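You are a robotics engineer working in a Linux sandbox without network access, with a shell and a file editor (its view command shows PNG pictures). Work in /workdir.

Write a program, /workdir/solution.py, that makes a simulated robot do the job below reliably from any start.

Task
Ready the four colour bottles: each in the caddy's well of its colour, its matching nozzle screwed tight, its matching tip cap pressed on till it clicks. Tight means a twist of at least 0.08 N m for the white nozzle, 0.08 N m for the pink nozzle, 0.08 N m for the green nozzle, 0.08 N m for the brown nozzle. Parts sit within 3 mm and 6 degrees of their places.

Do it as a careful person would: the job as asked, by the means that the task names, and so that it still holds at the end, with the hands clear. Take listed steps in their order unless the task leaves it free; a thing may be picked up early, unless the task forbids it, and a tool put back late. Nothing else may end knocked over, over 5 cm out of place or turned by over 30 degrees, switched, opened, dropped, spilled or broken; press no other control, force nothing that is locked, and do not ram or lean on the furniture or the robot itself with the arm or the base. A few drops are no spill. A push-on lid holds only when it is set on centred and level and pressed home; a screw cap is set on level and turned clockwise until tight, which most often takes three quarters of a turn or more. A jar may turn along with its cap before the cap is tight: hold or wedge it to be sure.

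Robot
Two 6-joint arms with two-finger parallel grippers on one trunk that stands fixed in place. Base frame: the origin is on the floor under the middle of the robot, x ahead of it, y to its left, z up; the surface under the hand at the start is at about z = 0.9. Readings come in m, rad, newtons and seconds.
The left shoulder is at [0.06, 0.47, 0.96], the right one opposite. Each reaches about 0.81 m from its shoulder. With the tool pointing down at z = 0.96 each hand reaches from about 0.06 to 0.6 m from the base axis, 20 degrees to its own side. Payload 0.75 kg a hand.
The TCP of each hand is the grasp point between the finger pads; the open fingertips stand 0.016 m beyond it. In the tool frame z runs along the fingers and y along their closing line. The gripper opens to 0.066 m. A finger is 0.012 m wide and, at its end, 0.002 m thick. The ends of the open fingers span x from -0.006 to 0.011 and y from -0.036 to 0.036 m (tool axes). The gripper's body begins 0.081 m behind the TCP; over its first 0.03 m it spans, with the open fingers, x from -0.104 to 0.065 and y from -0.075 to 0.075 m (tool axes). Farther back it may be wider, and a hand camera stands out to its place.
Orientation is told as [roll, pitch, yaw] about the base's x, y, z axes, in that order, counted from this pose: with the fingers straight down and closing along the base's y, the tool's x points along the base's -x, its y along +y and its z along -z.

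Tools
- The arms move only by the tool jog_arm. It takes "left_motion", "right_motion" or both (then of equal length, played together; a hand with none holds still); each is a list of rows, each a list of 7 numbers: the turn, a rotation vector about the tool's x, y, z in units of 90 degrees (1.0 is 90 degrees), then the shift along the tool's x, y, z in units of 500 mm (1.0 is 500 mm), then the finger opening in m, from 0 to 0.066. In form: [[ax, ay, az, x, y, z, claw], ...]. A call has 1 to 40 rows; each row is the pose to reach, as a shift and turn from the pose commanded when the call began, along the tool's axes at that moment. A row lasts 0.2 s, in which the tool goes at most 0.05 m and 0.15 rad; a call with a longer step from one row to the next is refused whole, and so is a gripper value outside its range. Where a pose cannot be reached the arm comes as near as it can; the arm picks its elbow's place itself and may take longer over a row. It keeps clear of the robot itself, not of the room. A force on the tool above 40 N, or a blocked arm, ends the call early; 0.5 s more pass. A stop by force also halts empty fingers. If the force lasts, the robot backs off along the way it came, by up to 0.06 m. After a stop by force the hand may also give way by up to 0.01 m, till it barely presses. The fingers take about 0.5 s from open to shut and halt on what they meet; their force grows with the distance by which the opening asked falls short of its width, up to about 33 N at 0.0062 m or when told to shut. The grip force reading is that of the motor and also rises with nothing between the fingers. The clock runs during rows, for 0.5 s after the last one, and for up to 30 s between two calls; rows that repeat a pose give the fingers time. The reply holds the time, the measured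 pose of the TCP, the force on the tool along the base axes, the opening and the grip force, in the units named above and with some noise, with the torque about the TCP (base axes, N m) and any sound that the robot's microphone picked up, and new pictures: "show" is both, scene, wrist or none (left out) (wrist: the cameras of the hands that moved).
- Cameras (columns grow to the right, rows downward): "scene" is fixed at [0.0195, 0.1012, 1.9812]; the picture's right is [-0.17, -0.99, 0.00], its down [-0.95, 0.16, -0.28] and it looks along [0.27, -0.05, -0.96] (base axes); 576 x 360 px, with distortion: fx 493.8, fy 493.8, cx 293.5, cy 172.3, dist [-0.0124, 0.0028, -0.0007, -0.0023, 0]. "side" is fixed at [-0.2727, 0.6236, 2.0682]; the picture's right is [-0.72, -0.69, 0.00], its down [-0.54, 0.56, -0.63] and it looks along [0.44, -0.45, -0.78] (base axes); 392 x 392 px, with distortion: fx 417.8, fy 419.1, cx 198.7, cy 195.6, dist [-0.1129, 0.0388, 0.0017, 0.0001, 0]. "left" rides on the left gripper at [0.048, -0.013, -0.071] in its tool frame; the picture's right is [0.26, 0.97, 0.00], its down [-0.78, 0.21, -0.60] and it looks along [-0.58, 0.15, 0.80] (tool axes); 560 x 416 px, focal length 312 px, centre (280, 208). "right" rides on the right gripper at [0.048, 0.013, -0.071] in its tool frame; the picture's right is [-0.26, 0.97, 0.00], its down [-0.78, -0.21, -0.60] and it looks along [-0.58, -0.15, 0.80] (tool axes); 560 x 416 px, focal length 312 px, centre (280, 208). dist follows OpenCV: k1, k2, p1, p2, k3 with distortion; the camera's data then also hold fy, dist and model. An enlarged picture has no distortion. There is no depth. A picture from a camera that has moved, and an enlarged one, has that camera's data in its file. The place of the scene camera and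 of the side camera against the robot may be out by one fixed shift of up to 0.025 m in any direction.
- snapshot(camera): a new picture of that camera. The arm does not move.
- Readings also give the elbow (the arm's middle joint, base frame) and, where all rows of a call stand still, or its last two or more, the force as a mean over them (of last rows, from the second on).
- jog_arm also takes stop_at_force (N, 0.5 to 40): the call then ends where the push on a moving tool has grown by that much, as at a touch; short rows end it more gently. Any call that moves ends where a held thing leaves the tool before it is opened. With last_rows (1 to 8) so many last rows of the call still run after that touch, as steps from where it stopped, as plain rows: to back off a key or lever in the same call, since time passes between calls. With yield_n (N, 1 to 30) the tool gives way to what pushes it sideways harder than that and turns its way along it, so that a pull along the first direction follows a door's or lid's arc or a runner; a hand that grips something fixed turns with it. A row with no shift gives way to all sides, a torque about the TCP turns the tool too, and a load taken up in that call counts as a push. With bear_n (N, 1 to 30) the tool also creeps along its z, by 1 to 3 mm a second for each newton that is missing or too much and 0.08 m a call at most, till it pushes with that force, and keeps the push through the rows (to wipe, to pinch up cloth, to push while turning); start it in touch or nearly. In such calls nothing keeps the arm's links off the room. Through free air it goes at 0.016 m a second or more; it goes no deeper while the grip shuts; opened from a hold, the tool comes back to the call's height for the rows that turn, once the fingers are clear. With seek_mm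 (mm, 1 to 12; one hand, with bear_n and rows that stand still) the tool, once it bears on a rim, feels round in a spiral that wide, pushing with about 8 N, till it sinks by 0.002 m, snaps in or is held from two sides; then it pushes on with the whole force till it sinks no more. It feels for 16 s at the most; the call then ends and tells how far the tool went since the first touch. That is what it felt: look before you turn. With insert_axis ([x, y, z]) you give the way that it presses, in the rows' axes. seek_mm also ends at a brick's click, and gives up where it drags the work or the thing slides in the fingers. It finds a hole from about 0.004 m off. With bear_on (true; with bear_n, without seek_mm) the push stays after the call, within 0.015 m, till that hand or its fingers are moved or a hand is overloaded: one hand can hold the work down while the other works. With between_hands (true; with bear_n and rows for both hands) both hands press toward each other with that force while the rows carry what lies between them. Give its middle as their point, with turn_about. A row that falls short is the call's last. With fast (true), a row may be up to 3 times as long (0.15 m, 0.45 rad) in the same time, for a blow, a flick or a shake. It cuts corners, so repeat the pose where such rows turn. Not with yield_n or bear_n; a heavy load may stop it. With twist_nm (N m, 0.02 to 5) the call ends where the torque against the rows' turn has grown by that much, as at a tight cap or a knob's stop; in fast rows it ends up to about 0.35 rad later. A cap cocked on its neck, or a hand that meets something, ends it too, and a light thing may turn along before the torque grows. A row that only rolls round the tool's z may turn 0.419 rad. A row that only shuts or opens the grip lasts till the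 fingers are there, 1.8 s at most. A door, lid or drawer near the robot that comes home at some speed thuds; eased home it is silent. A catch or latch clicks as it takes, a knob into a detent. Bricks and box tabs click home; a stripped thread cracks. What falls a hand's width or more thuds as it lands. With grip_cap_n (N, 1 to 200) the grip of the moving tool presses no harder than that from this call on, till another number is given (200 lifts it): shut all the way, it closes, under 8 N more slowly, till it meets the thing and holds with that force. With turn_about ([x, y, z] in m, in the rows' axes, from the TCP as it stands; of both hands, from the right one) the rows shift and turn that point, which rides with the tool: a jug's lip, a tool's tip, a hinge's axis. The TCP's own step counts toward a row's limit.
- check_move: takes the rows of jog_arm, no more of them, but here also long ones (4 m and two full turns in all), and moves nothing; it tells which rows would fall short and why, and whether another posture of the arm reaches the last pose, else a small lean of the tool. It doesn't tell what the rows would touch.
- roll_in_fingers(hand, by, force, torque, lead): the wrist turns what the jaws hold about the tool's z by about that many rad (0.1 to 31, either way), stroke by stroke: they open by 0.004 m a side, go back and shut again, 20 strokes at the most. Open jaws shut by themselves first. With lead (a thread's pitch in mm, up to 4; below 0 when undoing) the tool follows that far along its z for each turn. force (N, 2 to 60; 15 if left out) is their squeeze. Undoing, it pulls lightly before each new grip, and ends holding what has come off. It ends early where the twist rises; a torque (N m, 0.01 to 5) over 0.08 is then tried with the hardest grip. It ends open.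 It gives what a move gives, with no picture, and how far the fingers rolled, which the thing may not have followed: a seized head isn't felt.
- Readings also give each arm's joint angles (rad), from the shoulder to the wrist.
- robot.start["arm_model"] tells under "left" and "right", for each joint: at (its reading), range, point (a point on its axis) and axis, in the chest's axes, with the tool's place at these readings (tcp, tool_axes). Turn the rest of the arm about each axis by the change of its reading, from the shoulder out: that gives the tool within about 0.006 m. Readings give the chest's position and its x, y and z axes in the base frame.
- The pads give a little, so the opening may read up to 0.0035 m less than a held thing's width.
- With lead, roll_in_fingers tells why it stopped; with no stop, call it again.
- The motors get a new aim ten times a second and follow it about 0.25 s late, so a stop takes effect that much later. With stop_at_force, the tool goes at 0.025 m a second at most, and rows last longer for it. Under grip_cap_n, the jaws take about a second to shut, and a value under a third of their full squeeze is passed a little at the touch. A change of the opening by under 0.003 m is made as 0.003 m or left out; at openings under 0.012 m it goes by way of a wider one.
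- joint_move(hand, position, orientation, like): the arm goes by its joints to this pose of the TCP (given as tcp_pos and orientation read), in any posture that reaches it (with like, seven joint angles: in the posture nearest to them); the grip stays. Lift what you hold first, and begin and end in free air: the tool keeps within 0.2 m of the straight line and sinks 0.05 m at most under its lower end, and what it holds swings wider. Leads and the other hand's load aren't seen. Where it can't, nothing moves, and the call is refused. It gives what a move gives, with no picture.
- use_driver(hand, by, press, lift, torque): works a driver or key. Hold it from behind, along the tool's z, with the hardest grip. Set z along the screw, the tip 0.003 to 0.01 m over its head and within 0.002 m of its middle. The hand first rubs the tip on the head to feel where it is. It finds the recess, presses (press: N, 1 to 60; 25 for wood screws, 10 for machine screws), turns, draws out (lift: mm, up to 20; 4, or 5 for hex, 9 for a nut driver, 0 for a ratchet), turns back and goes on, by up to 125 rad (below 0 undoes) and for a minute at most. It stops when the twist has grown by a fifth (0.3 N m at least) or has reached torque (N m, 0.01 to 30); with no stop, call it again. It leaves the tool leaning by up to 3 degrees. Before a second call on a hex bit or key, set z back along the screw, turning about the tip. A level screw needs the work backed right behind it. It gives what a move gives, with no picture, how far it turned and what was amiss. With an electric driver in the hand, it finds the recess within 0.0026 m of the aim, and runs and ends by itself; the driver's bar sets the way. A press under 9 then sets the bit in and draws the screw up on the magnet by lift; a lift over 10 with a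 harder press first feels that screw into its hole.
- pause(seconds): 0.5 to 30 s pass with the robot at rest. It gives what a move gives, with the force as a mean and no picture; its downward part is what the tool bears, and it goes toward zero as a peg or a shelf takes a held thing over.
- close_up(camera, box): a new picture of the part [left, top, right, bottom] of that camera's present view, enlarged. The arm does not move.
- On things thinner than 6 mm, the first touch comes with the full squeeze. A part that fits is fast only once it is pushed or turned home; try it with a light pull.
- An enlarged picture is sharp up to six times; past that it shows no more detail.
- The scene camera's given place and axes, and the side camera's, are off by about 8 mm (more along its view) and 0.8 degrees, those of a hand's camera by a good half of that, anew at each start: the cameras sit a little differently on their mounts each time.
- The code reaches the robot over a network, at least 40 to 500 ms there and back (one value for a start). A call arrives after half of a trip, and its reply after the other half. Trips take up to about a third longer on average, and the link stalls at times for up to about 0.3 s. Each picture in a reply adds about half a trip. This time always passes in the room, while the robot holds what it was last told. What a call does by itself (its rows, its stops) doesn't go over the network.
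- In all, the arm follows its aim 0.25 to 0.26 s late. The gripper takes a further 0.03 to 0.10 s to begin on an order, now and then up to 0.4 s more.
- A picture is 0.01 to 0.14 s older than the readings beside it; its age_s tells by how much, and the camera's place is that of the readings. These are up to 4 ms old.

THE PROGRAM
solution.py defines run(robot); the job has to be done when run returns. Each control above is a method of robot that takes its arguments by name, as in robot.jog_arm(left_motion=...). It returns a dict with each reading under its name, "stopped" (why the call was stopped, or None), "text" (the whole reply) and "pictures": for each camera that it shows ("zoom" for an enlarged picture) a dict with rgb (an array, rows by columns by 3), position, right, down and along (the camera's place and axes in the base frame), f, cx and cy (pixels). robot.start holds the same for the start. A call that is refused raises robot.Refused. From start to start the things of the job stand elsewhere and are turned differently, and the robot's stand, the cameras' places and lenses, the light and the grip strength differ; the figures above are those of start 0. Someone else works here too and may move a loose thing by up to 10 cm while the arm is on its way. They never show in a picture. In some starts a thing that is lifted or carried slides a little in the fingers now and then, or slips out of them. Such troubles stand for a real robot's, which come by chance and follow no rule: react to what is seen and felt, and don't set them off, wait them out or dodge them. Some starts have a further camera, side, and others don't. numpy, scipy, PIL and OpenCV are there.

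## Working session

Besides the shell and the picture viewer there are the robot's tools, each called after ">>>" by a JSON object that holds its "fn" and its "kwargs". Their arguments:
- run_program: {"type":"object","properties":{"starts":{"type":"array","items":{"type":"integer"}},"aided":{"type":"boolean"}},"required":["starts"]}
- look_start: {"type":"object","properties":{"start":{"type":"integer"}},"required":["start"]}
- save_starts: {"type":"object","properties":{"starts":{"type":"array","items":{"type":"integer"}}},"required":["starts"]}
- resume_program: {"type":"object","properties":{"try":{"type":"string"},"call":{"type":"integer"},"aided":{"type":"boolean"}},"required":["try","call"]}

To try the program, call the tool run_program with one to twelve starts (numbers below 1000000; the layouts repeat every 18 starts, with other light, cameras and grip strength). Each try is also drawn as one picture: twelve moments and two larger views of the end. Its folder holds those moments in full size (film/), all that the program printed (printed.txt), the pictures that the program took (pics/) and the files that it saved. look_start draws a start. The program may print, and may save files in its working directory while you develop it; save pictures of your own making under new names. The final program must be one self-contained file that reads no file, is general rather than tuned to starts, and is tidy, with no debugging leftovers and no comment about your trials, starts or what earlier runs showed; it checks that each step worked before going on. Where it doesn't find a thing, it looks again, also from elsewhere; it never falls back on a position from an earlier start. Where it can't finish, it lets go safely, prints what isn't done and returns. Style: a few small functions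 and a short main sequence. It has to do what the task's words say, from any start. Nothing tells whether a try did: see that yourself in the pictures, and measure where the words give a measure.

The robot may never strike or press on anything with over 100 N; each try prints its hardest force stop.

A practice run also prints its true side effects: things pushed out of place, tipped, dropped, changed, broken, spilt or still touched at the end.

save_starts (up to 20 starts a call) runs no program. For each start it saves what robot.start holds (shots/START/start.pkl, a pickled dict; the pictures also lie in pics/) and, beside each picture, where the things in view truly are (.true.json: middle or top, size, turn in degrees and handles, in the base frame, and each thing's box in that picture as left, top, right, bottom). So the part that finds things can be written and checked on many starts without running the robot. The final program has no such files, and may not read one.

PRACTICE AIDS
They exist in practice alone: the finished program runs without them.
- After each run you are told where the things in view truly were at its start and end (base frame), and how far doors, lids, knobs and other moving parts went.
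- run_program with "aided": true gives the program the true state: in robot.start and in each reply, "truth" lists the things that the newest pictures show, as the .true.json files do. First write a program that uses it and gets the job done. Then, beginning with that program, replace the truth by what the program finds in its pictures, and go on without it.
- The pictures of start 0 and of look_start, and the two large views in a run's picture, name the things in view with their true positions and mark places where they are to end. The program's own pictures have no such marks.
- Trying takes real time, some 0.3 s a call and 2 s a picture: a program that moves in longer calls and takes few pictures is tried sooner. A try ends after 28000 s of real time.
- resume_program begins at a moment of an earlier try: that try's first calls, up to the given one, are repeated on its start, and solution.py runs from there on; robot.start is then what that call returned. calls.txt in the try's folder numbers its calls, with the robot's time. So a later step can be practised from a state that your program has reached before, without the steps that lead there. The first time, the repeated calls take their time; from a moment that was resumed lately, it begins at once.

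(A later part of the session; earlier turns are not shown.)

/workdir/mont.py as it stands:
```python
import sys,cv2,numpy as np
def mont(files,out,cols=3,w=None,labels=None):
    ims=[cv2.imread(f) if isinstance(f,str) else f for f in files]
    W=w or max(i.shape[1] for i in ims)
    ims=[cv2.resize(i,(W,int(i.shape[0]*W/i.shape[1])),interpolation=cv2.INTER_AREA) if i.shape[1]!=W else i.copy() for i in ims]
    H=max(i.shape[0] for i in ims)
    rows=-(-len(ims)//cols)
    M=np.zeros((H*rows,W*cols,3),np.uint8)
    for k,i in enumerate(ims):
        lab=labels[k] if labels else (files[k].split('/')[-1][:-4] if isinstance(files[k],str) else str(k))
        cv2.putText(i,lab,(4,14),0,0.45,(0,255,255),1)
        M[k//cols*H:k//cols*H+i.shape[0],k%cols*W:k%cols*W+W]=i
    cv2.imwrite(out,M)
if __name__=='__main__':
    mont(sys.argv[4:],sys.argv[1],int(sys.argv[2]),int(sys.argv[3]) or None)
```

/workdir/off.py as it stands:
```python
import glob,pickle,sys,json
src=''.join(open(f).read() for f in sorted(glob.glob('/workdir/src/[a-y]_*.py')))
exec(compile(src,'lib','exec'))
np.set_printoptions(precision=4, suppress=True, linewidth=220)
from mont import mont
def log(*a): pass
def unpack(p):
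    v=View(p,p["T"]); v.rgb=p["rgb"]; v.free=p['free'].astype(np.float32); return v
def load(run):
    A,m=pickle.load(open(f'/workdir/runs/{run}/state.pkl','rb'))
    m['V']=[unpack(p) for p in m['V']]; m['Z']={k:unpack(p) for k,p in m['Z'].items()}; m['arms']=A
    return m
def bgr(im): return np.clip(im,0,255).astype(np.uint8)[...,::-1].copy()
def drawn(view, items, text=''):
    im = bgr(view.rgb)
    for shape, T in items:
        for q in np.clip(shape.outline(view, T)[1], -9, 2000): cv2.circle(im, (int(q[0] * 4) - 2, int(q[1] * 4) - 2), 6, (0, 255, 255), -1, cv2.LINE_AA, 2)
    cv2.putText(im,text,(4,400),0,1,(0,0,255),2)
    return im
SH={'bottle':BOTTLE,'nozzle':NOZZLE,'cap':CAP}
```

```bash
cd /workdir; cat dev/head.py dev/m1.py dev/an21.py dev/fits.py lg.sh; ls runs | tail -30
```

```text
import builtins, pickle, time, os, sys, traceback, functools
np.set_printoptions(precision=3, suppress=True, linewidth=220)
D = dict(n=0, calls=0, t=0., truth={}, depth=0, scene=None, draw=True)
def log(*a):
    with open('log.txt', 'a') as f: builtins.print('%4d %5.0f' % (D['calls'], D['t']), '  ' * D['depth'], *a, file=f)
def extra(r):
    return ' | '.join(l for l in r['text'].split('\n') if not l.startswith(('left_', 'right_', 'chest', 't:', 'left joints', 'right joints', 'left joint', 'right joint')))
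class Spy:
    def __init__(s, robot):
        s.robot, s.start, s.Refused = robot, dict(robot.start), robot.Refused; s.note(robot.start); D['extra'] = 0
        if 'left' not in robot.start.get('pictures', {}) or 'right' not in robot.start['pictures']:
            s.start['pictures'] = {side: robot.snapshot(camera=side)['pictures'][side] for side in ('left', 'right')}; D['extra'] = 2
    def note(s, r):
        D['t'] = r.get('t', D['t'])
        for t in r.get('truth', []):
            n = t['name'].replace('squeeze ', ''); o = D['truth'].get(n); D['truth'][n] = t
            held = D['scene'] and any(str(a.held) == n for a in D['scene'].arms)
            if o and not held and n != D.get('cur') and norm(np.subtract(o['centre'], t['centre'])) > .006: log('## MOVED', n, o['centre'], '->', t['centre'], 'tilt', t.get('tilt'))
    def __getattr__(s, name):
        def call(**k):
            r = getattr(s.robot, name)(**k); D['calls'] += 1; s.note(r)
            if r['stopped'] or 'heard' in r['text']: log('!!', name, r['stopped'], extra(r)[:250])
            return r
        return call
def mm(v): return np.round(np.asarray(v) * 1e3, 1)
def tru(part):
    t = D['truth'].get(str(part))
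    return '' if t is None or part.T is None else 'est-truth %s z%.4f tilt %s/%.0f' % (mm(part.middle - t['centre']), t['centre'][2], t['tilt'], angle(part.T[:3, 2], UP) / DEG)
def draw(view, items, name):
    im = np.clip(view.image, 0, 255).astype(np.uint8)[..., ::-1].copy()
    im[view.free < 1] = im[view.free < 1] // 4 * 3 + np.array([60, 0, 0], np.uint8)
    for shape, T in items:
        for q in np.clip(shape.outline(view, T)[1], -9, 2000): cv2.circle(im, (int(q[0] * 4) - 2, int(q[1] * 4) - 2), 4, (0, 255, 255), -1, cv2.LINE_AA, 2)
    cv2.imwrite('d%04d_%s.jpg' % (D['calls'], name), im[::-1, ::-1])
def pack(v): return dict(rgb=np.clip(v.image, 0, 255).astype(np.uint8), f=v.f, cx=v.centre[0], cy=v.centre[1], T=v.T, free=v.free.astype(np.uint8))
def wrap(name, before=None, after=None):
    f = globals()[name]
    def g(*a, **k):
        c = before(*a, **k) if before else None
        D['depth'] += 1
        try: r = f(*a, **k)
        finally: D['depth'] -= 1
        if after: after(r, c, *a, **k)
        return r
    globals()[name] = g
def _fit(r, c, shape, view, T, *a, **k):
    if len(a) < 3: D['fit'] = (shape, view, T, r, a)
def _rec(r, c, shape, view, poses, *a, **k): D['fit'] = (shape, view, poses[len(poses) // 2], r, a[1:])
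def fitlog(tag, part=None):
    shape, view, T, (T2, q), a = D['fit']; draw(view, [(shape, T2)], tag.replace(' ', '_'))
    pickle.dump((shape.name, pack(view), T, T2, q, a), open('f%04d.pkl' % D['calls'], 'wb'))
    log(tag, 'share %.2f' % q, 'moved', mm(shape.middle(T2) - shape.middle(T)), '%.1fdeg' % (angle(T[:3, 2], T2[:3, 2]) / DEG), tru(part) if part else '')
def st(arm, tag):
    log(tag, arm.side, 'p', mm(arm.tool[:3, 3]), 'F', arm.force, 'M', arm.torque, 'w %.1f' % (arm.width * 1e3))
wrap('fit_shape', after=_fit); wrap('recognise', after=_rec)
wrap('recognise_resting', after=lambda r, c, shape, view, spot, span: D.update(fit=(shape, view, shape.resting(spot, 0, 0), r, ())))
wrap('inspect', after=lambda r, c, sc, shape, spot: fitlog('inspect %s %s' % (shape.name, colour_of(shape, D['fit'][1], D['fit'][3][0])), sc.parts.get((shape, colour_of(shape, D['fit'][1], D['fit'][3][0])))))
wrap('observe', after=lambda r, c, sc, arm, part, *a: fitlog('observe %s' % part, part))
wrap('check_hold', after=lambda r, c, sc, arm: fitlog('hold %s' % arm.held, arm.held))
wrap('adjust', after=lambda r, c, *a: D.update(cal=np.round(r[1], 1)))
wrap('fit_mount', after=lambda r, c, *a: log('mount %.2f' % r[1]))
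wrap('calibrate', after=lambda r, c, sc: log('calibrated', D['cal'], sc.caddy[:3, 3], D['truth'].get('colour caddy', {}).get('centre'), [a.gains for a in sc.arms]))
wrap('plan', after=lambda r, c, sc, part: log('plan', part, r[0].side, 'lean %.0f' % (r[1].lean / DEG), 'roll', int(r[1].H[1, 1] < 0) , None if r[2] is None else r[2][:3, 2:].T.ravel()))
wrap('lower', after=lambda r, c, arm, *a: st(arm, 'lowered %.1f' % (r * 1e3)))
wrap('close_in', after=lambda r, c, arm, tool: st(arm, 'closed in %s' % mm(between(tool, arm.tool)[3:])))
wrap('longest_stroke', after=lambda r, c, *a: log('stroke', r[0].side, 'lean %.0f' % (r[1].lean / DEG), round((r[2][0] - r[2][-1]) / DEG)))
wrap('stroke', after=lambda r, c, arm, tools, push: st(arm, 'stroke %s/%d %s' % (r[0], len(tools) - 1, r[1])))
wrap('press', after=lambda r, c, arm, *a: st(arm, 'pressed %s' % r))
_follow = Arm.follow
def follow(self, path, push=np.zeros(3), **o):
    _follow(self, path, push, **o)
    if norm(push) and len(path) < 4 and push[2] != -17 or len(path) > 3 and norm(push): st(self, 'push %s off %s %s' % (push.round(0), mm(between(path[-1], self.tool)[3:]), (between(path[-1], self.tool)[:3] / DEG).round(1)))
Arm.follow = follow
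_settle, _send = Arm.settle, Arm.send
def settle(self, goal, *a, **k):
    D['trail'] = [mm(between(goal, self.tool)[3:])]; D['goal'] = goal
    try: _settle(self, goal, *a, **k)
    finally: trail, D['goal'] = D['trail'], None
    with open('settle.txt', 'a') as f: builtins.print(D['calls'], self.side, *['%.1f,%.1f,%.1f' % tuple(t) for t in trail], '| fr', mm(self.friction), 'trim', mm(self.trim), file=f)
def send(self, aims, **o):
    _send(self, aims, **o)
    if D.get('goal') is not None: D['trail'].append(mm(between(D['goal'], self.tool)[3:]))
Arm.settle, Arm.send = settle, send
def save(scene, name):
    pickle.dump((scene.caddy, scene.boards, scene.clutter, None, {str(p): {k: v for k, v in p.__dict__.items() if k not in ('shape', 'seat')} for p in scene.parts.values()},
                 [{k: v for k, v in a.__dict__.items() if k in ('mount', 'offsets', 'biases', 'aim', 'opening', 'lead', 'fingers_mount', 'friction', 'trim', 'gains')} for a in scene.arms], D['calls']), open(name, 'wb'))
def restore(scene, name):
    scene.caddy, scene.boards, scene.clutter, _, P, A, D['calls'] = pickle.load(open(name, 'rb'))
    D['calls'] += D['extra']
    for p in scene.parts.values(): p.__dict__.update(P[str(p)])
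    for a, d in zip(scene.arms, A): a.__dict__.update(d); a.read(a.robot.start)
def mark(scene, tag=''):
    save(scene, 's%04d.pkl' % D['calls']); log('== saved', tag)
def print(*a): log('PRINT', *a)
_attempt = attempt
def attempt(scene, step, *things, **k):
    D['scene'], D['cur'] = scene, things and str(things[0])
    ok = _attempt(scene, step, *things, **k)
    if things: things[0].done = ok
    mark(scene, '%s %s %s' % (step.__name__, D['cur'] or '', ok)); return ok
_run = run
def run(robot):
    try:
        try: _run(Spy(robot))
        except Exception: log(traceback.format_exc()); sys.stdout.write('CRASH at %d\n' % D['calls'])
        sc = D['scene']
        cv2.imwrite('clutter.png', np.dstack([sc.boards * 255, (sc.clutter[0] <= 0) * (sc.clutter[1] - .8) * 600, sc.boards * 0]).astype(np.uint8)[::-1, ::-1])
        sys.stdout.write('undone: %s\n' % [str(p) for p in sc.parts.values() if not p.done])
    except Exception as e: sys.stdout.write('DEV %r\n' % e)
from fits import *
import off
RUNS=sys.argv[1:] or ['035_start8','037_start8','038_start13','038_start9']
def local(sh,v,T,slack,axes=np.eye(3)):
    return best_fit(fit_shape(sh,v,T,slack,axes,w) for w in (.001,.004))
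def hold(sh,v,T,axes,first):
    slack=GRIPPED if first else (0.004,0.1,0.004,0.002,YS,0.002)
    fit=local(sh,v,T,slack,axes)
    if fit[1]<.9:
        m=pose(p=sh.middle(T)); poses=[m@pose(turn(axes[:,1]*a))@inv(m)@T for a in np.arange(-60,61,6)*DEG]
        f2=recognise(sh,v,poses,.012,slack,axes,axes.T[::2])
        if f2[1]>fit[1]+.03: fit=f2
    return fit
YS=.0001
def evaluate(run,show=True):
    out=[]; C=None; last=None; ims=[]
    for e in entries(run):
        if e['kind']=='inspect' or e['off'] is None: continue
        sh,v,T,T2,q,a=getfit(run,e['n']); truth=sh.middle(T2)*1e3-e['off'] if q>.6 or e['kind']=='hold' else sh.middle(T)*1e3-e['off']
        if sh is not BOTTLE: v.expect(e['what'].split()[0])
        if e['kind']=='hold':
            first=last is None or last['what']!=e['what'] or last['z']-e['z']>.05 or e['z']<1.0 and last['kind']!='hold'
            first=first or C is None
            Tn,qn=hold(sh,v,T if first else v.T@C,a[1],first); C=inv(v.T)@Tn; last=e; e['new']=sh.middle(Tn)*1e3-truth; e['mouth']=(Tn[:3,3]-sh.middle(Tn))*1e3; e['mouth0']=(T2[:3,3]-sh.middle(T2))*1e3
        else:
            seat=last is not None and 0<e['n']-last['n']<12 and last['z']>1.05 and last['what']!=e['what']
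            if seat: T=pose(p=sh.middle(T)-UP*sh.length/2)
            Tn,qn=local(sh,v,T,SEATED if seat else (a[0] if a else RESTING)); e['new']=sh.middle(Tn)*1e3-truth
            if seat:
                top=lambda T:(apply(T,UP*sh.length)-sh.middle(T))*1e3
                out.append((run,e['n'],last['what'],last['off']-e['off']-(top(T2)+0)*[1,1,0],last['new']-e['new']-top(Tn)*[1,1,0],qn,last['q']))
            else: last=None
        e['q']=qn
        if show and (qn<.8 or norm(e['new']-e['off'])>2.5):
            ims.append(pic(v,[(sh,Tn),(sh,T2)],'%s %d %s %.2f>%.2f t%d/%.0f'%(run[:3],e['n'],e['kind'][0],q,qn,e['tilt'],angle(Tn[:3,2],UP)/DEG)))
            print(run,e['n'],e['kind'],e['what'],'%.2f>%.2f'%(q,qn),e['off'],e['new'].round(1),e['tilt'],round(angle(Tn[:3,2],UP)/DEG))
    return out,ims
if __name__=='__main__':
    from multiprocessing import Pool
    R=Pool(2).map(evaluate,RUNS); pairs=sum((r[0] for r in R),[]); ims=sum((r[1] for r in R),[])
    for p in pairs: print(p[0][:3],p[1],p[2],p[3].round(1),p[4].round(1),'%.2f %.2f'%p[5:])
    for k in (3,4): d=np.array([norm(p[k][:2]) for p in pairs]); print(np.percentile(d,[50,75,90,100]))
    pickle.dump(ims,open('/tmp/ims.pkl','wb'))
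import sys,warnings,re,os; sys.path.insert(0,'/workdir'); warnings.simplefilter('ignore')
from off import *
SHP={s.name:s for s in (BOTTLE,NOZZLE,CAP)}
def getfit(run,n):
    name,p,T,T2,q,a=pickle.load(open(f'/workdir/runs/{run}/f{n:04d}.pkl','rb'))
    v=unpack(p); v.image=p['rgb'].astype(np.float32); return SHP[name],v,T,T2,q,a
def entries(run):
    for l in open(f'/workdir/runs/{run}/log.txt'):
        m=re.match(r'\s*(\d+)\s+\d+\s+(observe|hold|inspect) (.*) share ([\d.]+) .*?deg(?: est-truth \[(.*?)\] z([\d.]+) tilt (\S+)/(\d+))?',l)
        if m and os.path.exists(f'/workdir/runs/{run}/f{int(m[1]):04d}.pkl'):
            yield dict(run=run,n=int(m[1]),kind=m[2],what=m[3],share=float(m[4]),off=None if m[5] is None else np.array(m[5].split(),float),tilt=m[7] and float(m[7]),z=m[6] and float(m[6]))
def pic(v,items,text='',extra=()):
    im=bgr(v.image); im[v.free<1]=im[v.free<1]//4*3+np.array([50,0,0],np.uint8)
    for (sh,T),c in zip(items,[(0,255,255),(0,0,255),(0,255,0)]):
        for q in np.clip(sh.outline(v,T)[1],-9,2000): cv2.circle(im,(int(q[0]*4)-2,int(q[1]*4)-2),5,c,-1,cv2.LINE_AA,2)
    for q in extra: cv2.circle(im,(int(q[0]*4)-2,int(q[1]*4)-2),5,(0,255,0),-1,cv2.LINE_AA,2)
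    im=im[::-1,::-1].copy(); cv2.putText(im,text,(4,24),0,.75,(0,255,255),2); return im
def sheet(ims,cols=4,w=400,out='/workdir/v/m.png'):
    ims=[cv2.resize(i,(w,w*416//560),interpolation=cv2.INTER_AREA) for i in ims]; ims+=[ims[0]*0]*(-len(ims)%cols)
    cv2.imwrite(out,np.vstack([np.hstack(ims[k:k+cols]) for k in range(0,len(ims),cols)]))
#!/bin/bash
# lg.sh run : only the unusual lines of a log
grep -v "torque grew\|heard: snap" runs/$1/log.txt | awk '/PRINT|!!|##|Trace|Error|False/ && !/stroke/ {print; next} /share 0\.[0-6]/ && !/inspect/ {print}' | cut -c1-${2:-170}
027_start3
027_start7
027_start8
028_start0
028_start8
029_start0
030_start0
031_start0
032_start0
033_start0
034_start1
034_start10
034_start11
034_start13
034_start2
034_start3
034_start4
034_start5
034_start6
034_start7
034_start8
034_start9
035_start8
036_start8
037_start8
038_start13
038_start9
039_start13
040_start13
041_start13
```

```bash
cd /workdir; cut -c1-175 runs/038_start9/log.txt | sed -n 1,135p
```

```text
   3     7    mount 0.91
   6    12    mount 0.92
  46   128  calibrated [0.3 0.2 0.2 0.3 0.2 0.3 0.2 0.3 0.3 0.3 0.3 0.2 0.3 0.3] [ 0.377 -0.071  0.942] [0.371, -0.077, 0.921] [array([0.977, 1.001, 1.024], dtype=float32), ar
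  46   128  == saved g  True
  84   222  inspect bottle None share 0.38 moved [ 10.9   6.6 -35.5] 89.7deg 
  87   230  inspect bottle brown share 0.90 moved [ 5.9 -1.1  0.5] 0.3deg est-truth [2.1 6.8 0.6] z0.9670 tilt 0/0
  89   234  inspect bottle green share 0.96 moved [11.7  1.8  0.5] 0.3deg est-truth [1.9 5.7 0.6] z0.9670 tilt 0/0
  91   238  inspect bottle pink share 0.96 moved [-4.1  1.7  0.2] 0.3deg est-truth [2.9 5.7 0.6] z0.9670 tilt 0/0
  93   242  inspect bottle white share 0.96 moved [-0.9  1.   0.9] 0.3deg est-truth [3.3 6.7 0.6] z0.9670 tilt 0/0
  97   253  inspect nozzle brown share 0.91 moved [ 0.8 -0.1  0.7] 0.4deg est-truth [9.1 6.  0.5] z0.9300 tilt 0/0
  99   258  inspect nozzle green share 0.87 moved [  1.   -7.8 -11.6] 113.7deg est-truth [ 9.   6.1 -0.1] z0.9110 tilt 114/114
 101   263  inspect nozzle pink share 0.92 moved [-4.2 12.3 -4.3] 90.7deg est-truth [10.2  7.7 -0.1] z0.9150 tilt 90/91
 103   268  inspect nozzle white share 0.96 moved [ 0.4 -0.5  2.9] 0.2deg est-truth [9.7 5.7 0.5] z0.9300 tilt 0/0
 105   272  inspect tip cap brown share 0.93 moved [ 0.1  2.5 -5. ] 89.5deg est-truth [9.2 5.1 0.6] z0.9140 tilt 90/90
 107   277  inspect tip cap green share 0.91 moved [ 1.5 -0.8 -5.7] 89.7deg est-truth [10.3  6.1  0.6] z0.9060 tilt 90/90
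 109   281  inspect tip cap pink share 0.98 moved [-0.8  1.  -2.4] 89.9deg est-truth [10.5  7.   0.5] z0.9060 tilt 90/90
 111   287  inspect tip cap white share 1.00 moved [ 0.1  2.4 -0.1] 89.9deg est-truth [9.4 5.8 0.5] z0.9140 tilt 90/90
 111   287  == saved take_stock  True
 111   287  plan brown bottle left lean 60 roll 0 None
 115   300  observe brown bottle share 0.88 moved [0.3 0.3 0.4] 0.3deg est-truth [2.4 7.1 1. ] z0.9670 tilt 0/0
 119   307  closed in [-0.4 -0.6 -0. ] left p [ 400.7  243.8 1028.8] F [ 0.4 -1.8  1. ] M [-0.01  0.04  0.09] w 34.0
 122   310  hold brown bottle share 0.98 moved [ 0.  -0.2 -0.4] 0.1deg est-truth [2.6 6.8 0.8] z0.9940 tilt 0/0
 126   324  hold brown bottle share 0.96 moved [-0.1  0.  -0.4] 0.3deg est-truth [ 7.8  5.5 -0.2] z1.0240 tilt 0/1
 129   331  lowered 0.2 left p [ 387.  -167.3 1033.4] F [ 1.3 -4.3  3.1] M [ 0.18  0.12 -0.03] w 21.9
 133   335  observe brown bottle share 0.97 moved [0.  0.  0.4] 0.4deg est-truth [7.4 6.4 0.9] z0.9710 tilt 0/0
 133   335  == saved ready_bottle brown bottle True
 133   335  plan green bottle left lean 45 roll 0 None
 136   349  observe green bottle share 0.94 moved [0.5 0.  0.1] 0.1deg est-truth [2.4 5.7 0.7] z0.9670 tilt 0/0
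 145   361  closed in [-1.   0.4 -1. ] left p [ 311.3  241.1 1029.2] F [-0.9 -0.5 -1.4] M [-0.05 -0.01  0.02] w 33.8
 148   364  hold green bottle share 0.93 moved [ 0.  -0.1 -1.4] 0.8deg est-truth [2.6 5.2 0. ] z0.9960 tilt 1/1
 152   378  hold green bottle share 0.95 moved [-0.3 -0.6  0.3] 0.6deg est-truth [6.5 6.  0.3] z1.0220 tilt 0/1
 157   388  lowered 0.3 left p [ 383.8 -100.5 1035.4] F [ 1.8 -3.5  3.2] M [0.22 0.16 0.01] w 21.9
 161   392  observe green bottle share 0.81 moved [ 0.7 -0.4  0.2] 0.4deg est-truth [6.7 6.9 0.7] z0.9710 tilt 0/0
 161   392  == saved ready_bottle green bottle True
 161   392  plan pink bottle left lean 30 roll 0 None
 163   400  observe pink bottle share 0.94 moved [ 0.2  0.1 -0.2] 0.1deg est-truth [3.1 5.8 0.4] z0.9670 tilt 0/0
 172   412  closed in [-0.   0.5 -1.4] left p [ 312.3  164.2 1029.4] F [-1.9  1.8 -0.3] M [ 0.04  0.07 -0.04] w 33.8
 175   415  hold pink bottle share 0.91 moved [ 0.1 -0.2 -0.2] 0.9deg est-truth [ 2.9  5.5 -0.2] z0.9940 tilt 1/1
 178   424  hold pink bottle share 0.97 moved [-0.2  0.4 -0.2] 0.8deg est-truth [5.4 6.6 0.5] z1.0170 tilt 1/1
 187   437  lowered 0.7 left p [ 380.6  -32.3 1036. ] F [ 2.6 -4.5  1.7] M [0.1  0.12 0.05] w 22.0
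 191   442  observe pink bottle share 0.89 moved [0.4 0.4 0.5] 0.4deg est-truth [5.1 6.6 1. ] z0.9710 tilt 0/0
 191   442  == saved ready_bottle pink bottle True
 191   442  plan white bottle left lean 30 roll 0 None
 193   448  observe white bottle share 0.81 moved [0.1 0.1 0.1] 0.4deg est-truth [3.5 6.8 0.7] z0.9670 tilt 0/0
 199   457  closed in [-1.1 -0.7  0.2] left p [ 400.5  147.5 1031.3] F [-2.   1.7 -1.3] M [-0.05 -0.04 -0.01] w 34.0
 202   460  hold white bottle share 0.97 moved [-0.3  0.1 -0. ] 0.6deg est-truth [3.2 7.1 0.4] z0.9950 tilt 0/1
 204   465  hold white bottle share 0.97 moved [ 0.3  0.2 -0.1] 0.4deg est-truth [3.9 6.3 0.1] z1.0180 tilt 1/0
 209   474  lowered 0.6 left p [ 378.4   33.4 1035.7] F [ 0.7 -0.4 -0.1] M [0.04 0.05 0.01] w 21.9
 213   479  observe white bottle share 0.92 moved [0.6 0.2 0.3] 0.3deg est-truth [5.  6.3 0.8] z0.9710 tilt 0/0
 213   479  == saved ready_bottle white bottle True
 213   479  plan brown nozzle right lean 0 roll 1 None
 218   495  observe brown nozzle share 0.00 moved [0. 0. 0.] 0.0deg est-truth [-16.9 -39.    0.5] z0.9300 tilt 0/0
 218   495  PRINT the brown nozzle is no longer where it was
 220   500  inspect nozzle None share 0.21 moved [ 15.   19.8 -11.7] 114.2deg 
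 256   586  inspect nozzle brown share 0.95 moved [0.6 1.1 0.4] 0.3deg est-truth [8.7 6.2 0.5] z0.9300 tilt 0/0
 256   586  plan brown nozzle right lean 0 roll 1 None
 258   594  observe brown nozzle share 0.93 moved [-0.7 -0.3  0.6] 0.3deg est-truth [8.  5.9 1.1] z0.9300 tilt 0/0
 264   602  closed in [0.5 0.1 0.8] right p [ 412.3 -303.2  928.7] F [-0.4  0.7  1.8] M [-0.03  0.03  0.  ] w 42.0
 267   606  hold brown nozzle share 0.99 moved [-0.4  0.1 -0.1] 0.2deg est-truth [7.6 5.6 0.5] z0.9590 tilt 0/0
 271   619  hold brown nozzle share 0.99 moved [-0.  -0.1 -0.2] 0.0deg est-truth [6.8 6.2 0.4] z1.0710 tilt 1/1
 274   622  observe brown bottle share 1.00 moved [-0.7 -0.6  0. ] 0.2deg est-truth [6.7 5.8 0.5] z0.9710 tilt 0/0
 278   628  lowered 0.3 right p [ 388.2 -175.3 1042.6] F [2.4 2.1 2.9] M [-0.16  0.16 -0.04] w 29.1
 282   633  observe brown nozzle share 0.99 moved [0.5 0.5 0.7] 0.1deg est-truth [6.9 6.3 0.8] z1.0450 tilt 0/0
 282   633  stroke right lean 0 142
 285   644  observe brown nozzle share 0.99 moved [-0.1 -0.1  0.1] 0.4deg est-truth [6.9 6.2 0.9] z1.0450 tilt 0/0
 290   652  closed in [-0.2 -0.   0.7] right p [ 387.2 -170.4 1044.7] F [-2.5 -3.2 -1.9] M [ 0.05 -0.05 -0.01] w 42.0
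 293   658    !! jog_arm stopped in row 11 (right hand): the torque grew by the amount asked; the commanded pose is now the measured one stopped in row 11 (right hand): the to
 295   661  stroke 8/18 True right p [ 391.8 -171.4 1044.1] F [3.1 2.5 0.5] M [-0.06  0.08 -0.03] w 42.2
 301   676    push [  0.  -3. -17.] off [ 1. -2. -1.] [0.2 0.  0.4] right p [ 392.8 -175.7 1041.3] F [ 2.   6.6 14. ] M [ 0.2   0.11 -0.02] w 28.9
 303   679  stroke 18/18 False right p [ 393.1 -177.1 1041.5] F [0.6 1.9 0.1] M [ 0.04 -0.03  0.01] w 42.0
 308   695    push [  0.  -3. -17.] off [ 0.4 -1.7 -1.1] [0.  0.1 0.5] right p [ 392.1 -175.5 1040. ] F [ 1.7  5.4 13.6] M [0.2  0.14 0.08] w 29.1
 310   698  stroke 18/18 False right p [ 393.4 -176.6 1040.1] F [1.5 2.9 0.2] M [ 0.01  0.   -0.04] w 42.2
 314   712    push [  0.  -3. -17.] off [ 1.1 -1.9 -0.1] [-0.  -0.   0.2] right p [ 392.8 -175.7 1039.8] F [ 0.8  6.4 12.8] M [0.17 0.01 0.03] w 28.9
 316   716  stroke 18/18 False right p [ 393.5 -177.  1039.8] F [ 1.8  1.  -0.5] M [ 0.05 -0.03 -0.05] w 42.0
 320   727    !! jog_arm stopped in row 7 (right hand): the torque grew by the amount asked; the commanded pose is now the measured one stopped in row 7 (right hand): the torq
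 322   730  stroke 5/18 True right p [ 390.8 -170.3 1039.7] F [1.3 1.7 0.6] M [-0.05  0.04 -0.03] w 42.2
 326   736    !! jog_arm stopped in row 4 (right hand): the torque grew by the amount asked; the commanded pose is now the measured one stopped in row 4 (right hand): the torq
 328   739  stroke 1/18 True right p [ 388.2 -171.8 1038.6] F [1.4 2.3 1.1] M [-0.08  0.02  0.01] w 42.0
 333   745  observe brown nozzle share 0.94 moved [ 0.6 -0.8  0.8] 0.4deg est-truth [6.4 6.4 0.4] z1.0410 tilt 0/0
 333   745  == saved ready_nozzle brown nozzle True
 333   745  plan green nozzle right lean 105 roll 0 [ 0.707 -0.707  0.     0.324 -0.284  0.923]
 337   785  observe green nozzle share 0.92 moved [-0.7  0.1  0.9] 0.4deg est-truth [8.3 6.3 0.8] z0.9110 tilt 114/114
 345   796  closed in [0.5 0.3 0.9] right p [ 479.6 -250.9  926.5] F [-3.8 -1.3  0.8] M [ 0.05 -0.06  0.04] w 41.8
 348   799  hold green nozzle share 0.97 moved [ 0.  -0.5 -0.1] 0.7deg est-truth [7.9 6.5 0.5] z0.9410 tilt 113/113
 351   809  hold green nozzle share 0.79 moved [ 2.  -2.6 -2.4] 0.5deg est-truth [10.6  2.6 -1.9] z0.9350 tilt 90/90
 354   814  lowered -1.4 right p [ 328.4 -288.   934.8] F [-1.2 -0.1  2.3] M [-0.05  0.05  0.02] w 28.9
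 357   818  plan green nozzle right lean 60 roll 1 None
 360   830  observe green nozzle share 0.24 moved [-2.6  4.  -5.6] 2.1deg est-truth [2. 3. 4.] z0.9190 tilt 114/90
 360   830  PRINT the green nozzle is no longer where it was
 363   838  inspect nozzle green share 0.93 moved [ 5.4  2.2 -8. ] 114.0deg est-truth [ 8.8  6.  -0. ] z0.9190 tilt 114/114
 363   838  plan green nozzle right lean 75 roll 1 None
 366   848  observe green nozzle share 0.94 moved [-0.6 -0.9  1. ] 0.4deg est-truth [8.2 5.1 1. ] z0.9190 tilt 114/114
 370   854  closed in [ 1.3 -1.1  1. ] right p [ 341.7 -293.4  936.2] F [ 3.1  0.8 -0.7] M [ 0.01 -0.01  0.05] w 42.0
 373   857  hold green nozzle share 0.99 moved [-1.1  1.3 -0.8] 1.2deg est-truth [8.3 5.1 0.6] z0.9490 tilt 113/113
 377   871  hold green nozzle share 0.98 moved [ 0.9 -0.1  0.3] 0.1deg est-truth [6.  6.5 1. ] z1.0680 tilt 1/1
 384   879  observe green bottle share 0.90 moved [0.1 0.2 0.1] 0.2deg est-truth [6.8 7.  0.6] z0.9710 tilt 0/0
 387   884  lowered 1.1 right p [ 373.2 -105.2 1033.8] F [-0.7 -0.6  3.4] M [-0.06  0.08 -0.01] w 29.1
 391   888  observe green nozzle share 0.94 moved [-0.9 -0.1  0.8] 0.6deg est-truth [5.8 6.7 0.9] z1.0450 tilt 0/1
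 391   888  stroke right lean 0 142
 394   900  observe green nozzle share 1.00 moved [ 0.5  0.  -0.1] 0.1deg est-truth [6.3 6.7 0.8] z1.0450 tilt 0/1
 400   909  closed in [ 0.3 -0.6  0.2] right p [ 389.4 -104.5 1044.2] F [-2.2 -3.9 -1.5] M [0.02 0.   0.03] w 42.0
 403   919    push [  0.  -3. -17.] off [-0.4 -2.4  0.2] [-0.3  0.4 -0.1] right p [ 384.9 -110.4 1043.1] F [ 0.3  3.4 12. ] M [0.13 0.12 0.03] w 29.1
 405   922  stroke 18/18 False right p [ 383.9 -110.9 1045.4] F [-1.9 -2.  -2.3] M [0.02 0.01 0.04] w 42.0
 410   940    push [  0.  -3. -17.] off [-0.3 -2.3  0.2] [-0.1  0.5  0. ] right p [ 385.  -110.2 1041.8] F [-0.3  4.3 14.3] M [0.08 0.17 0.04] w 29.1
 412   944  stroke 18/18 False right p [ 384.7 -110.6 1044.4] F [ 2.5  2.6 -0.3] M [-0.02  0.01  0.01] w 42.0
 419   960    push [  0.  -3. -17.] off [ 0.4 -2.5  0.2] [-0.   0.6  0. ] right p [ 385.8 -110.4 1040.7] F [ 1.2  4.6 14.4] M [0.17 0.05 0.05] w 29.1
 421   963  stroke 18/18 False right p [ 383.5 -110.  1041.9] F [-0.7  0.  -1.5] M [ 0.03 -0.04 -0.06] w 42.0
 426   979    !! jog_arm stopped in row 16 (right hand): the torque grew by the amount asked; the commanded pose is now the measured one stopped in row 16 (right hand): the to
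 428   981  stroke 14/18 True right p [ 387.5 -111.  1039.6] F [1.  0.7 0.6] M [ 0.05 -0.02  0.01] w 42.0
 433   995    push [  0.  -3. -17.] off [-0.7 -2.6 -0.2] [-0.1  0.3  0.4] right p [ 384.6 -110.5 1039.3] F [ 1.9  4.7 14.2] M [0.08 0.04 0.18] w 28.9
 435   998  stroke 18/18 False right p [ 383.4 -111.3 1038.3] F [2.5 1.7 0.2] M [ 0.03 -0.02  0.02] w 42.0
 442  1011    !! jog_arm stopped in row 3 (right hand): the torque grew by the amount asked; the commanded pose is now the measured one stopped in row 3 (right hand): the torq
 444  1014  stroke 0/18 True right p [ 389.1 -105.1 1037.3] F [2.  1.8 1.6] M [-0.01  0.06 -0.06] w 42.2
 451  1029    push [  0.  -3. -17.] off [-0.1 -2.  -0.1] [0.1 0.2 0.1] right p [ 385.2 -109.9 1039.4] F [ 1.6  4.5 15.4] M [ 0.14 -0.07  0.11] w 29.3
 453  1032  stroke 18/18 False right p [ 384.9 -110.4 1038.4] F [3.5 4.1 0.5] M [0.   0.08 0.03] w 42.2
 458  1043    !! jog_arm stopped in row 3 (right hand): the torque grew by the amount asked; the commanded pose is now the measured one stopped in row 3 (right hand): the torq
 460  1046  stroke 0/18 True right p [ 389.7 -104.9 1037.6] F [1.6 2.4 2.3] M [-0.04  0.05 -0.03] w 42.0
 467  1055    !! jog_arm stopped in row 3 (right hand): the torque grew by the amount asked; the commanded pose is now the measured one stopped in row 3 (right hand): the torq
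 469  1058  stroke 0/18 True right p [ 390.  -105.1 1042. ] F [1.6 1.8 1.7] M [-0.04  0.04  0.03] w 42.0
 474  1063  observe green nozzle share 1.00 moved [-0.5 -0.7  0.6] 0.0deg est-truth [5.7 6.  0.2] z1.0410 tilt 0/1
 474  1063  == saved ready_nozzle green nozzle True
 474  1063  plan pink nozzle right lean 90 roll 1 None
 477  1093  observe pink nozzle share 0.95 moved [-0.8 -0.1  2.1] 0.3deg est-truth [9.4 7.5 2. ] z0.9150 tilt 90/91
 482  1100  closed in [-0.2  1.  -0.5] right p [ 535.1 -382.9  926.6] F [ 2.2  1.3 -0.9] M [ 0.02 -0.06 -0.02] w 42.0
 485  1103  hold pink nozzle share 0.98 moved [ 0.8 -1.2 -0.4] 0.1deg est-truth [9.5 7.3 1.1] z0.9450 tilt 90/90
 489  1118  hold pink nozzle share 0.99 moved [ 0.   0.6 -0.6] 0.1deg est-truth [5.1 6.3 0.8] z1.0640 tilt 1/1
 495  1124  observe pink bottle share 0.77 moved [ 0.4 -0.1  0.1] 0.4deg est-truth [5.5 6.6 0.6] z0.9710 tilt 0/0
 498  1130  lowered 0.4 right p [ 372.5  -40.5 1031.1] F [-0.8 -1.   3.5] M [-0.08  0.1   0.  ] w 29.1
 502  1134  observe pink nozzle share 0.81 moved [-4.2 -2.3  1. ] 3.9deg est-truth [1.3 5.2 1.1] z1.0450 tilt 0/4
 502  1134  stroke right lean 15 103
 506  1148  observe pink nozzle share 0.67 moved [ 2.7  1.  -0.2] 0.2deg est-truth [4.  6.2 0.9] z1.0450 tilt 0/4
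 509  1153  closed in [ 0.2 -0.1  0.7] right p [ 383.6  -37.1 1045.1] F [4.8 5.4 2.6] M [-0.02  0.04 -0.01] w 42.2
 512  1163    push [  0.  -3. -17.] off [ 0.8 -1.6  0.8] [0.1 0.4 0. ] right p [ 384.4  -38.8 1044.3] F [-3.5  0.  16.2] M [0.13 0.03 0.08] w 28.9
 514  1166  stroke 13/13 False right p [ 384.   -38.4 1045.6] F [-3.1 -4.6 -1.7] M [ 0.03 -0.02  0.01] w 42.0
 520  1182    push [  0.  -3. -17.] off [ 0.7 -1.4 -0.5] [ 0.2  0.3 -0.3] right p [ 384.3  -38.6 1042.2] F [-3.9  0.3 16.7] M [0.22 0.   0.05] w 28.9
```

```bash
cd /workdir; cat dev/x6.py dev/m1.py; cat off.py; cat runs/041_start13/log.txt | cut -c1-200 | head -50; ls runs/038_start13 | grep -v "^[df][0-9]"
```

```text
def run(robot):
  try:
    scene = Scene(Spy(robot)); scene.clutter = np.ones(GRID.shape[:2]), np.zeros(GRID.shape[:2]); scene.caddy = caddy_pose(.4, 0, -1.6)
    arm = scene.arms[0]
    def show(tag, goal):
        r = arm.reply
        log(tag, 'pose-goal', mm(between(goal, arm.reading)), 'joints-goal', mm(arm.joints - arm.reach(goal)), 'fk(joints)-goal', mm(between(goal, forward(arm.shoulder, arm.joints))), 'IK-joints', mm(arm.reach(arm.reading) - arm.joints))
    goal = pose(leaning(60 * DEG, 45 * DEG), (.40, .09, 1.05))
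    travel(scene, arm, shifted(goal, UP * .02 + X * .01)); arm.glide(goal, .008)
    log(repr(arm.reply['right_tcp_pos']), repr(arm.reply['right_orientation']), repr(arm.reply['right_joint angles']))
    for k in range(4):
        arm.send([arm.aim]); show('rest', goal)
    ways = np.sign(arm.command(shifted(goal, -UP * .005)) - arm.command(goal)); log(ways)
    q = arm.command(goal) + ways * .006; back = q - ways * .02
    for k in range(4):
        arm.send([forward(arm.shoulder, x) for x in (back, back, back, (back + q) / 2, q)]); show('cycle', goal)
    for k in range(3):
        arm.send([arm.aim]); show('rest', goal)
    for k in range(1, 7):
        arm.send([forward(arm.shoulder, q + ways * .001 * k)]); show('on %d' % k, goal)
    q = q + ways * .006
    for k in range(1, 11):
        arm.send([forward(arm.shoulder, q - ways * .002 * k)]); show('back %d' % k, goal)
  except Exception: log(traceback.format_exc())
_run = run
def run(robot):
    try:
        try: _run(Spy(robot))
        except Exception: log(traceback.format_exc()); sys.stdout.write('CRASH at %d\n' % D['calls'])
        sc = D['scene']
        cv2.imwrite('clutter.png', np.dstack([sc.boards * 255, (sc.clutter[0] <= 0) * (sc.clutter[1] - .8) * 600, sc.boards * 0]).astype(np.uint8)[::-1, ::-1])
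        sys.stdout.write('undone: %s\n' % [str(p) for p in sc.parts.values() if not p.done])
    except Exception as e: sys.stdout.write('DEV %r\n' % e)
import glob,pickle,sys,json
src=''.join(open(f).read() for f in sorted(glob.glob('/workdir/src/[a-y]_*.py')))
exec(compile(src,'lib','exec'))
np.set_printoptions(precision=4, suppress=True, linewidth=220)
from mont import mont
def log(*a): pass
def unpack(p):
    v=View(p,p["T"]); v.rgb=p["rgb"]; v.free=p['free'].astype(np.float32); return v
def load(run):
    A,m=pickle.load(open(f'/workdir/runs/{run}/state.pkl','rb'))
    m['V']=[unpack(p) for p in m['V']]; m['Z']={k:unpack(p) for k,p in m['Z'].items()}; m['arms']=A
    return m
def bgr(im): return np.clip(im,0,255).astype(np.uint8)[...,::-1].copy()
def drawn(view, items, text=''):
    im = bgr(view.rgb)
    for shape, T in items:
        for q in np.clip(shape.outline(view, T)[1], -9, 2000): cv2.circle(im, (int(q[0] * 4) - 2, int(q[1] * 4) - 2), 6, (0, 255, 255), -1, cv2.LINE_AA, 2)
    cv2.putText(im,text,(4,400),0,1,(0,0,255),2)
    return im
SH={'bottle':BOTTLE,'nozzle':NOZZLE,'cap':CAP}
   4    13  [0.4014, 0.0896, 1.0434] [-0.005, -0.775, 1.049] [1.018, 0.588, 0.0, 0.951, 0.023, 0.827, -0.038]
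   5    14  rest pose-goal [-9.8  1.6 -1.   1.6 -0.1 -8.7] joints-goal [-0.8  7.3  6.1 -4.3 -4.   0.6] fk(joints)-goal [-10.1   1.6  -1.4   1.2  -0.3  -6.9] IK-joints [-0.7  1.1  4.1  1.3 -5.4 -1.7]
   6    15  rest pose-goal [-9.8  1.6 -1.   1.5 -0.1 -8.6] joints-goal [-0.8  6.3  6.1 -4.3 -4.   0.6] fk(joints)-goal [-9.2  1.1 -1.4  1.1 -0.3 -6.3] IK-joints [-0.5  1.9  4.2  1.1 -5.3 -1.4]
   7    16  rest pose-goal [-9.8  1.6 -1.   1.5 -0.2 -8.5] joints-goal [-0.8  6.3  6.1 -4.3 -4.   0.6] fk(joints)-goal [-9.2  1.1 -1.4  1.1 -0.3 -6.3] IK-joints [-0.6  1.5  4.5  1.2 -5.2 -1.6]
   8    16  rest pose-goal [-9.8  1.6 -1.   1.4 -0.2 -8.4] joints-goal [-0.8  6.3  8.1 -4.3 -4.   0.6] fk(joints)-goal [-10.9   2.2  -1.4   1.   -0.6  -7.1] IK-joints [-0.5  1.2  2.6  1.  -5.1 -1.3]
   8    16  [ 0. -1.  1.  1. -1. -1.]
   9    18  cycle pose-goal [-1.2  2.4  1.9  1.   0.9 -4.5] joints-goal [-0.8  6.3 -1.9  2.7 -2.  -3.4] fk(joints)-goal [-1.8  1.5  1.7  0.7  0.9 -3. ] IK-joints [-0.9  0.5  4.1  2.3 -4.6 -1.6]
  10    20  cycle pose-goal [ 1.7  1.5 -0.4  1.4  1.4 -3.7] joints-goal [-0.8  6.3 -1.9  0.7 -4.   0.6] fk(joints)-goal [ 0.2  1.2 -1.3  1.1  0.9 -2.7] IK-joints [-0.7  1.6  1.   2.6 -3.7 -2.2]
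  11    22  cycle pose-goal [-1.1  0.7  0.5  1.4  1.  -4. ] joints-goal [-0.8  6.3 -1.9 -1.3 -2.  -1.4] fk(joints)-goal [-3.2 -0.7  0.1  1.2  0.6 -3. ] IK-joints [-0.7  1.3  1.6  3.3 -4.  -1.5]
  12    23  cycle pose-goal [ 1.4  0.9  1.9  1.   1.3 -4.5] joints-goal [-0.8  6.3  1.1  2.7 -6.  -3.4] fk(joints)-goal [-1.   1.   1.6  0.8  1.  -3.8] IK-joints [-0.5  0.1  3.3  2.1 -5.3 -1.3]
  13    24  rest pose-goal [ 1.4  0.9  1.9  1.   1.3 -4.5] joints-goal [-0.8  6.3  1.1  2.7 -6.  -3.4] fk(joints)-goal [-1.   1.   1.6  0.8  1.  -3.8] IK-joints [-0.5  0.1  3.3  2.1 -5.3 -1.3]
  14    25  rest pose-goal [ 1.4  0.9  1.9  1.   1.2 -4.4] joints-goal [-0.8  4.3  1.1  2.7 -6.  -3.4] fk(joints)-goal [ 0.7 -0.1  1.6  0.7  0.9 -2.4] IK-joints [-0.6  1.7  3.6  2.2 -5.3 -1.5]
  15    26  rest pose-goal [ 1.4  0.9  1.9  0.9  1.2 -4.3] joints-goal [-0.8  4.3  1.1  2.7 -6.  -3.4] fk(joints)-goal [ 0.7 -0.1  1.6  0.7  0.9 -2.4] IK-joints [-0.5  1.4  3.7  2.  -5.1 -1.2]
  16    27  on 1 pose-goal [ 1.4  0.9  1.9  0.9  1.2 -4.2] joints-goal [-0.8  4.3  1.1  2.7 -6.  -3.4] fk(joints)-goal [ 0.7 -0.1  1.6  0.7  0.9 -2.4] IK-joints [-0.5  1.5  3.3  2.  -4.8 -1.2]
  17    28  on 2 pose-goal [ 1.4  0.9  1.9  0.9  1.1 -4.2] joints-goal [-0.8  4.3  1.1  2.7 -6.  -3.4] fk(joints)-goal [ 0.7 -0.1  1.6  0.7  0.9 -2.4] IK-joints [-0.6  1.   4.   2.1 -5.1 -1.4]
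  18    29  on 3 pose-goal [ 1.4  0.9  1.9  0.9  1.1 -4.1] joints-goal [-0.8  4.3  3.1  2.7 -6.  -3.4] fk(joints)-goal [-1.   1.   1.6  0.5  0.6 -3.3] IK-joints [-0.6  1.1  1.7  2.1 -4.7 -1.3]
  19    30  on 4 pose-goal [ 0.7 -0.3  0.5  0.9  1.  -4. ] joints-goal [-0.8  4.3  3.1  2.7 -6.  -3.4] fk(joints)-goal [-1.   1.   1.6  0.5  0.6 -3.3] IK-joints [ 0.1  0.6  2.1 -1.3 -4.8  1.5]
  20    30  on 5 pose-goal [ 0.7 -0.3  0.5  1.   1.  -3.8] joints-goal [-0.8  2.3  3.1  2.7 -6.  -3.4] fk(joints)-goal [ 0.7 -0.1  1.6  0.5  0.5 -2. ] IK-joints [-0.1  2.9  0.9 -1.1 -3.9  1.3]
  21    31  on 6 pose-goal [ 5.6  4.2  8.9 -0.2  1.9 -4.2] joints-goal [ -0.8   2.3   5.1  14.7 -11.  -12.4] fk(joints)-goal [ 6.4  3.   8.2 -0.8  1.8 -2.1] IK-joints [-1.2  2.4  2.   2.5 -3.  -2.7]
  22    32  back 1 pose-goal [ 5.6  4.2  8.9 -0.2  1.8 -5. ] joints-goal [ -0.8   2.3   8.1  14.7 -13.  -12.4] fk(joints)-goal [ 5.6  3.5  8.1 -0.8  1.7 -3.2] IK-joints [-1.3  1.9  2.6  2.7 -4.  -3.1]
  23    33  back 2 pose-goal [ 2.1  6.2  8.8 -0.6  1.4 -5.6] joints-goal [ -0.8   2.3   8.1  14.7  -8.  -12.4] fk(joints)-goal [ 1.3  6.2  8.3 -1.2  1.1 -3.9] IK-joints [-1.   2.   2.6  2.2 -5.1 -2.4]
  24    34  back 3 pose-goal [ 1.2  6.7  8.8 -0.6  1.3 -5.4] joints-goal [ -0.8   2.3   8.1  14.7  -8.  -12.4] fk(joints)-goal [ 1.3  6.2  8.3 -1.2  1.1 -3.9] IK-joints [-1.1  2.3  0.9  2.1 -2.8 -2.4]
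  25    35  back 4 pose-goal [-4.3  5.   4.6  0.  -0.1 -5.7] joints-goal [-0.8  2.3  8.1  7.7 -2.  -8.4] fk(joints)-goal [-6.1  5.8  5.4 -0.8 -0.2 -4.8] IK-joints [-1.2  0.7  2.8  0.7 -5.4 -0.7]
  26    36  back 5 pose-goal [-4.7  4.4  3.9  0.1 -0.3 -5.6] joints-goal [-0.8  2.3  6.1  5.7 -2.  -6.4] fk(joints)-goal [-4.7  4.3  4.  -0.4 -0.1 -3.9] IK-joints [-1.2  0.1  5.5  1.3 -5.5 -1.8]
  27    37  back 6 pose-goal [-4.7  4.4  3.9  0.1 -0.3 -5.4] joints-goal [-0.8  2.3  6.1  5.7 -2.  -6.4] fk(joints)-goal [-4.7  4.3  4.  -0.4 -0.1 -3.9] IK-joints [-1.2  0.1  4.7  1.3 -4.8 -1.7]
  28    38  back 7 pose-goal [-8.9  1.1  1.   1.1 -0.7 -5.2] joints-goal [-0.8  2.3  6.1 -3.3 -1.  -1.4] fk(joints)-goal [-8.5  0.2  0.1  0.6 -0.9 -4.1] IK-joints [-1.   2.2 -0.5  2.4 -0.9 -2.6]
  29    38  back 8 pose-goal [-7.2  0.1  1.   1.2 -0.7 -5. ] joints-goal [-0.8  2.3  6.1 -3.3 -1.  -1.4] fk(joints)-goal [-8.5  0.2  0.1  0.6 -0.9 -4.1] IK-joints [-1.2  1.1  1.7  2.7 -4.  -2.9]
  30    39  back 9 pose-goal [-7.2  0.1  1.   1.2 -0.6 -4.8] joints-goal [-0.8  2.3  5.1 -3.3 -1.  -1.4] fk(joints)-goal [-7.7 -0.3  0.1  0.7 -0.8 -3.6] IK-joints [-1.1  1.6  1.3  2.5 -3.  -2.8]
  31    40  back 10 pose-goal [-6.1  1.9 -2.9  1.2 -0.8 -3.9] joints-goal [-0.8  2.3  1.1 -3.3  3.   1.6] fk(joints)-goal [-6.6  1.5 -1.9  0.6 -0.8 -2.4] IK-joints [-0.9  0.9  3.4  0.6 -4.6  0.1]
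calls.txt
clutter.png
film
film.png
log.txt
pics
printed.txt
s0049.pkl
s0116.pkl
s0143.pkl
s0171.pkl
s0198.pkl
s0218.pkl
s0404.pkl
s0539.pkl
s0887.pkl
s1009.pkl
s1125.pkl
s1152.pkl
s1292.pkl
s1310.pkl
s1325.pkl
settle.txt
solution.py
```

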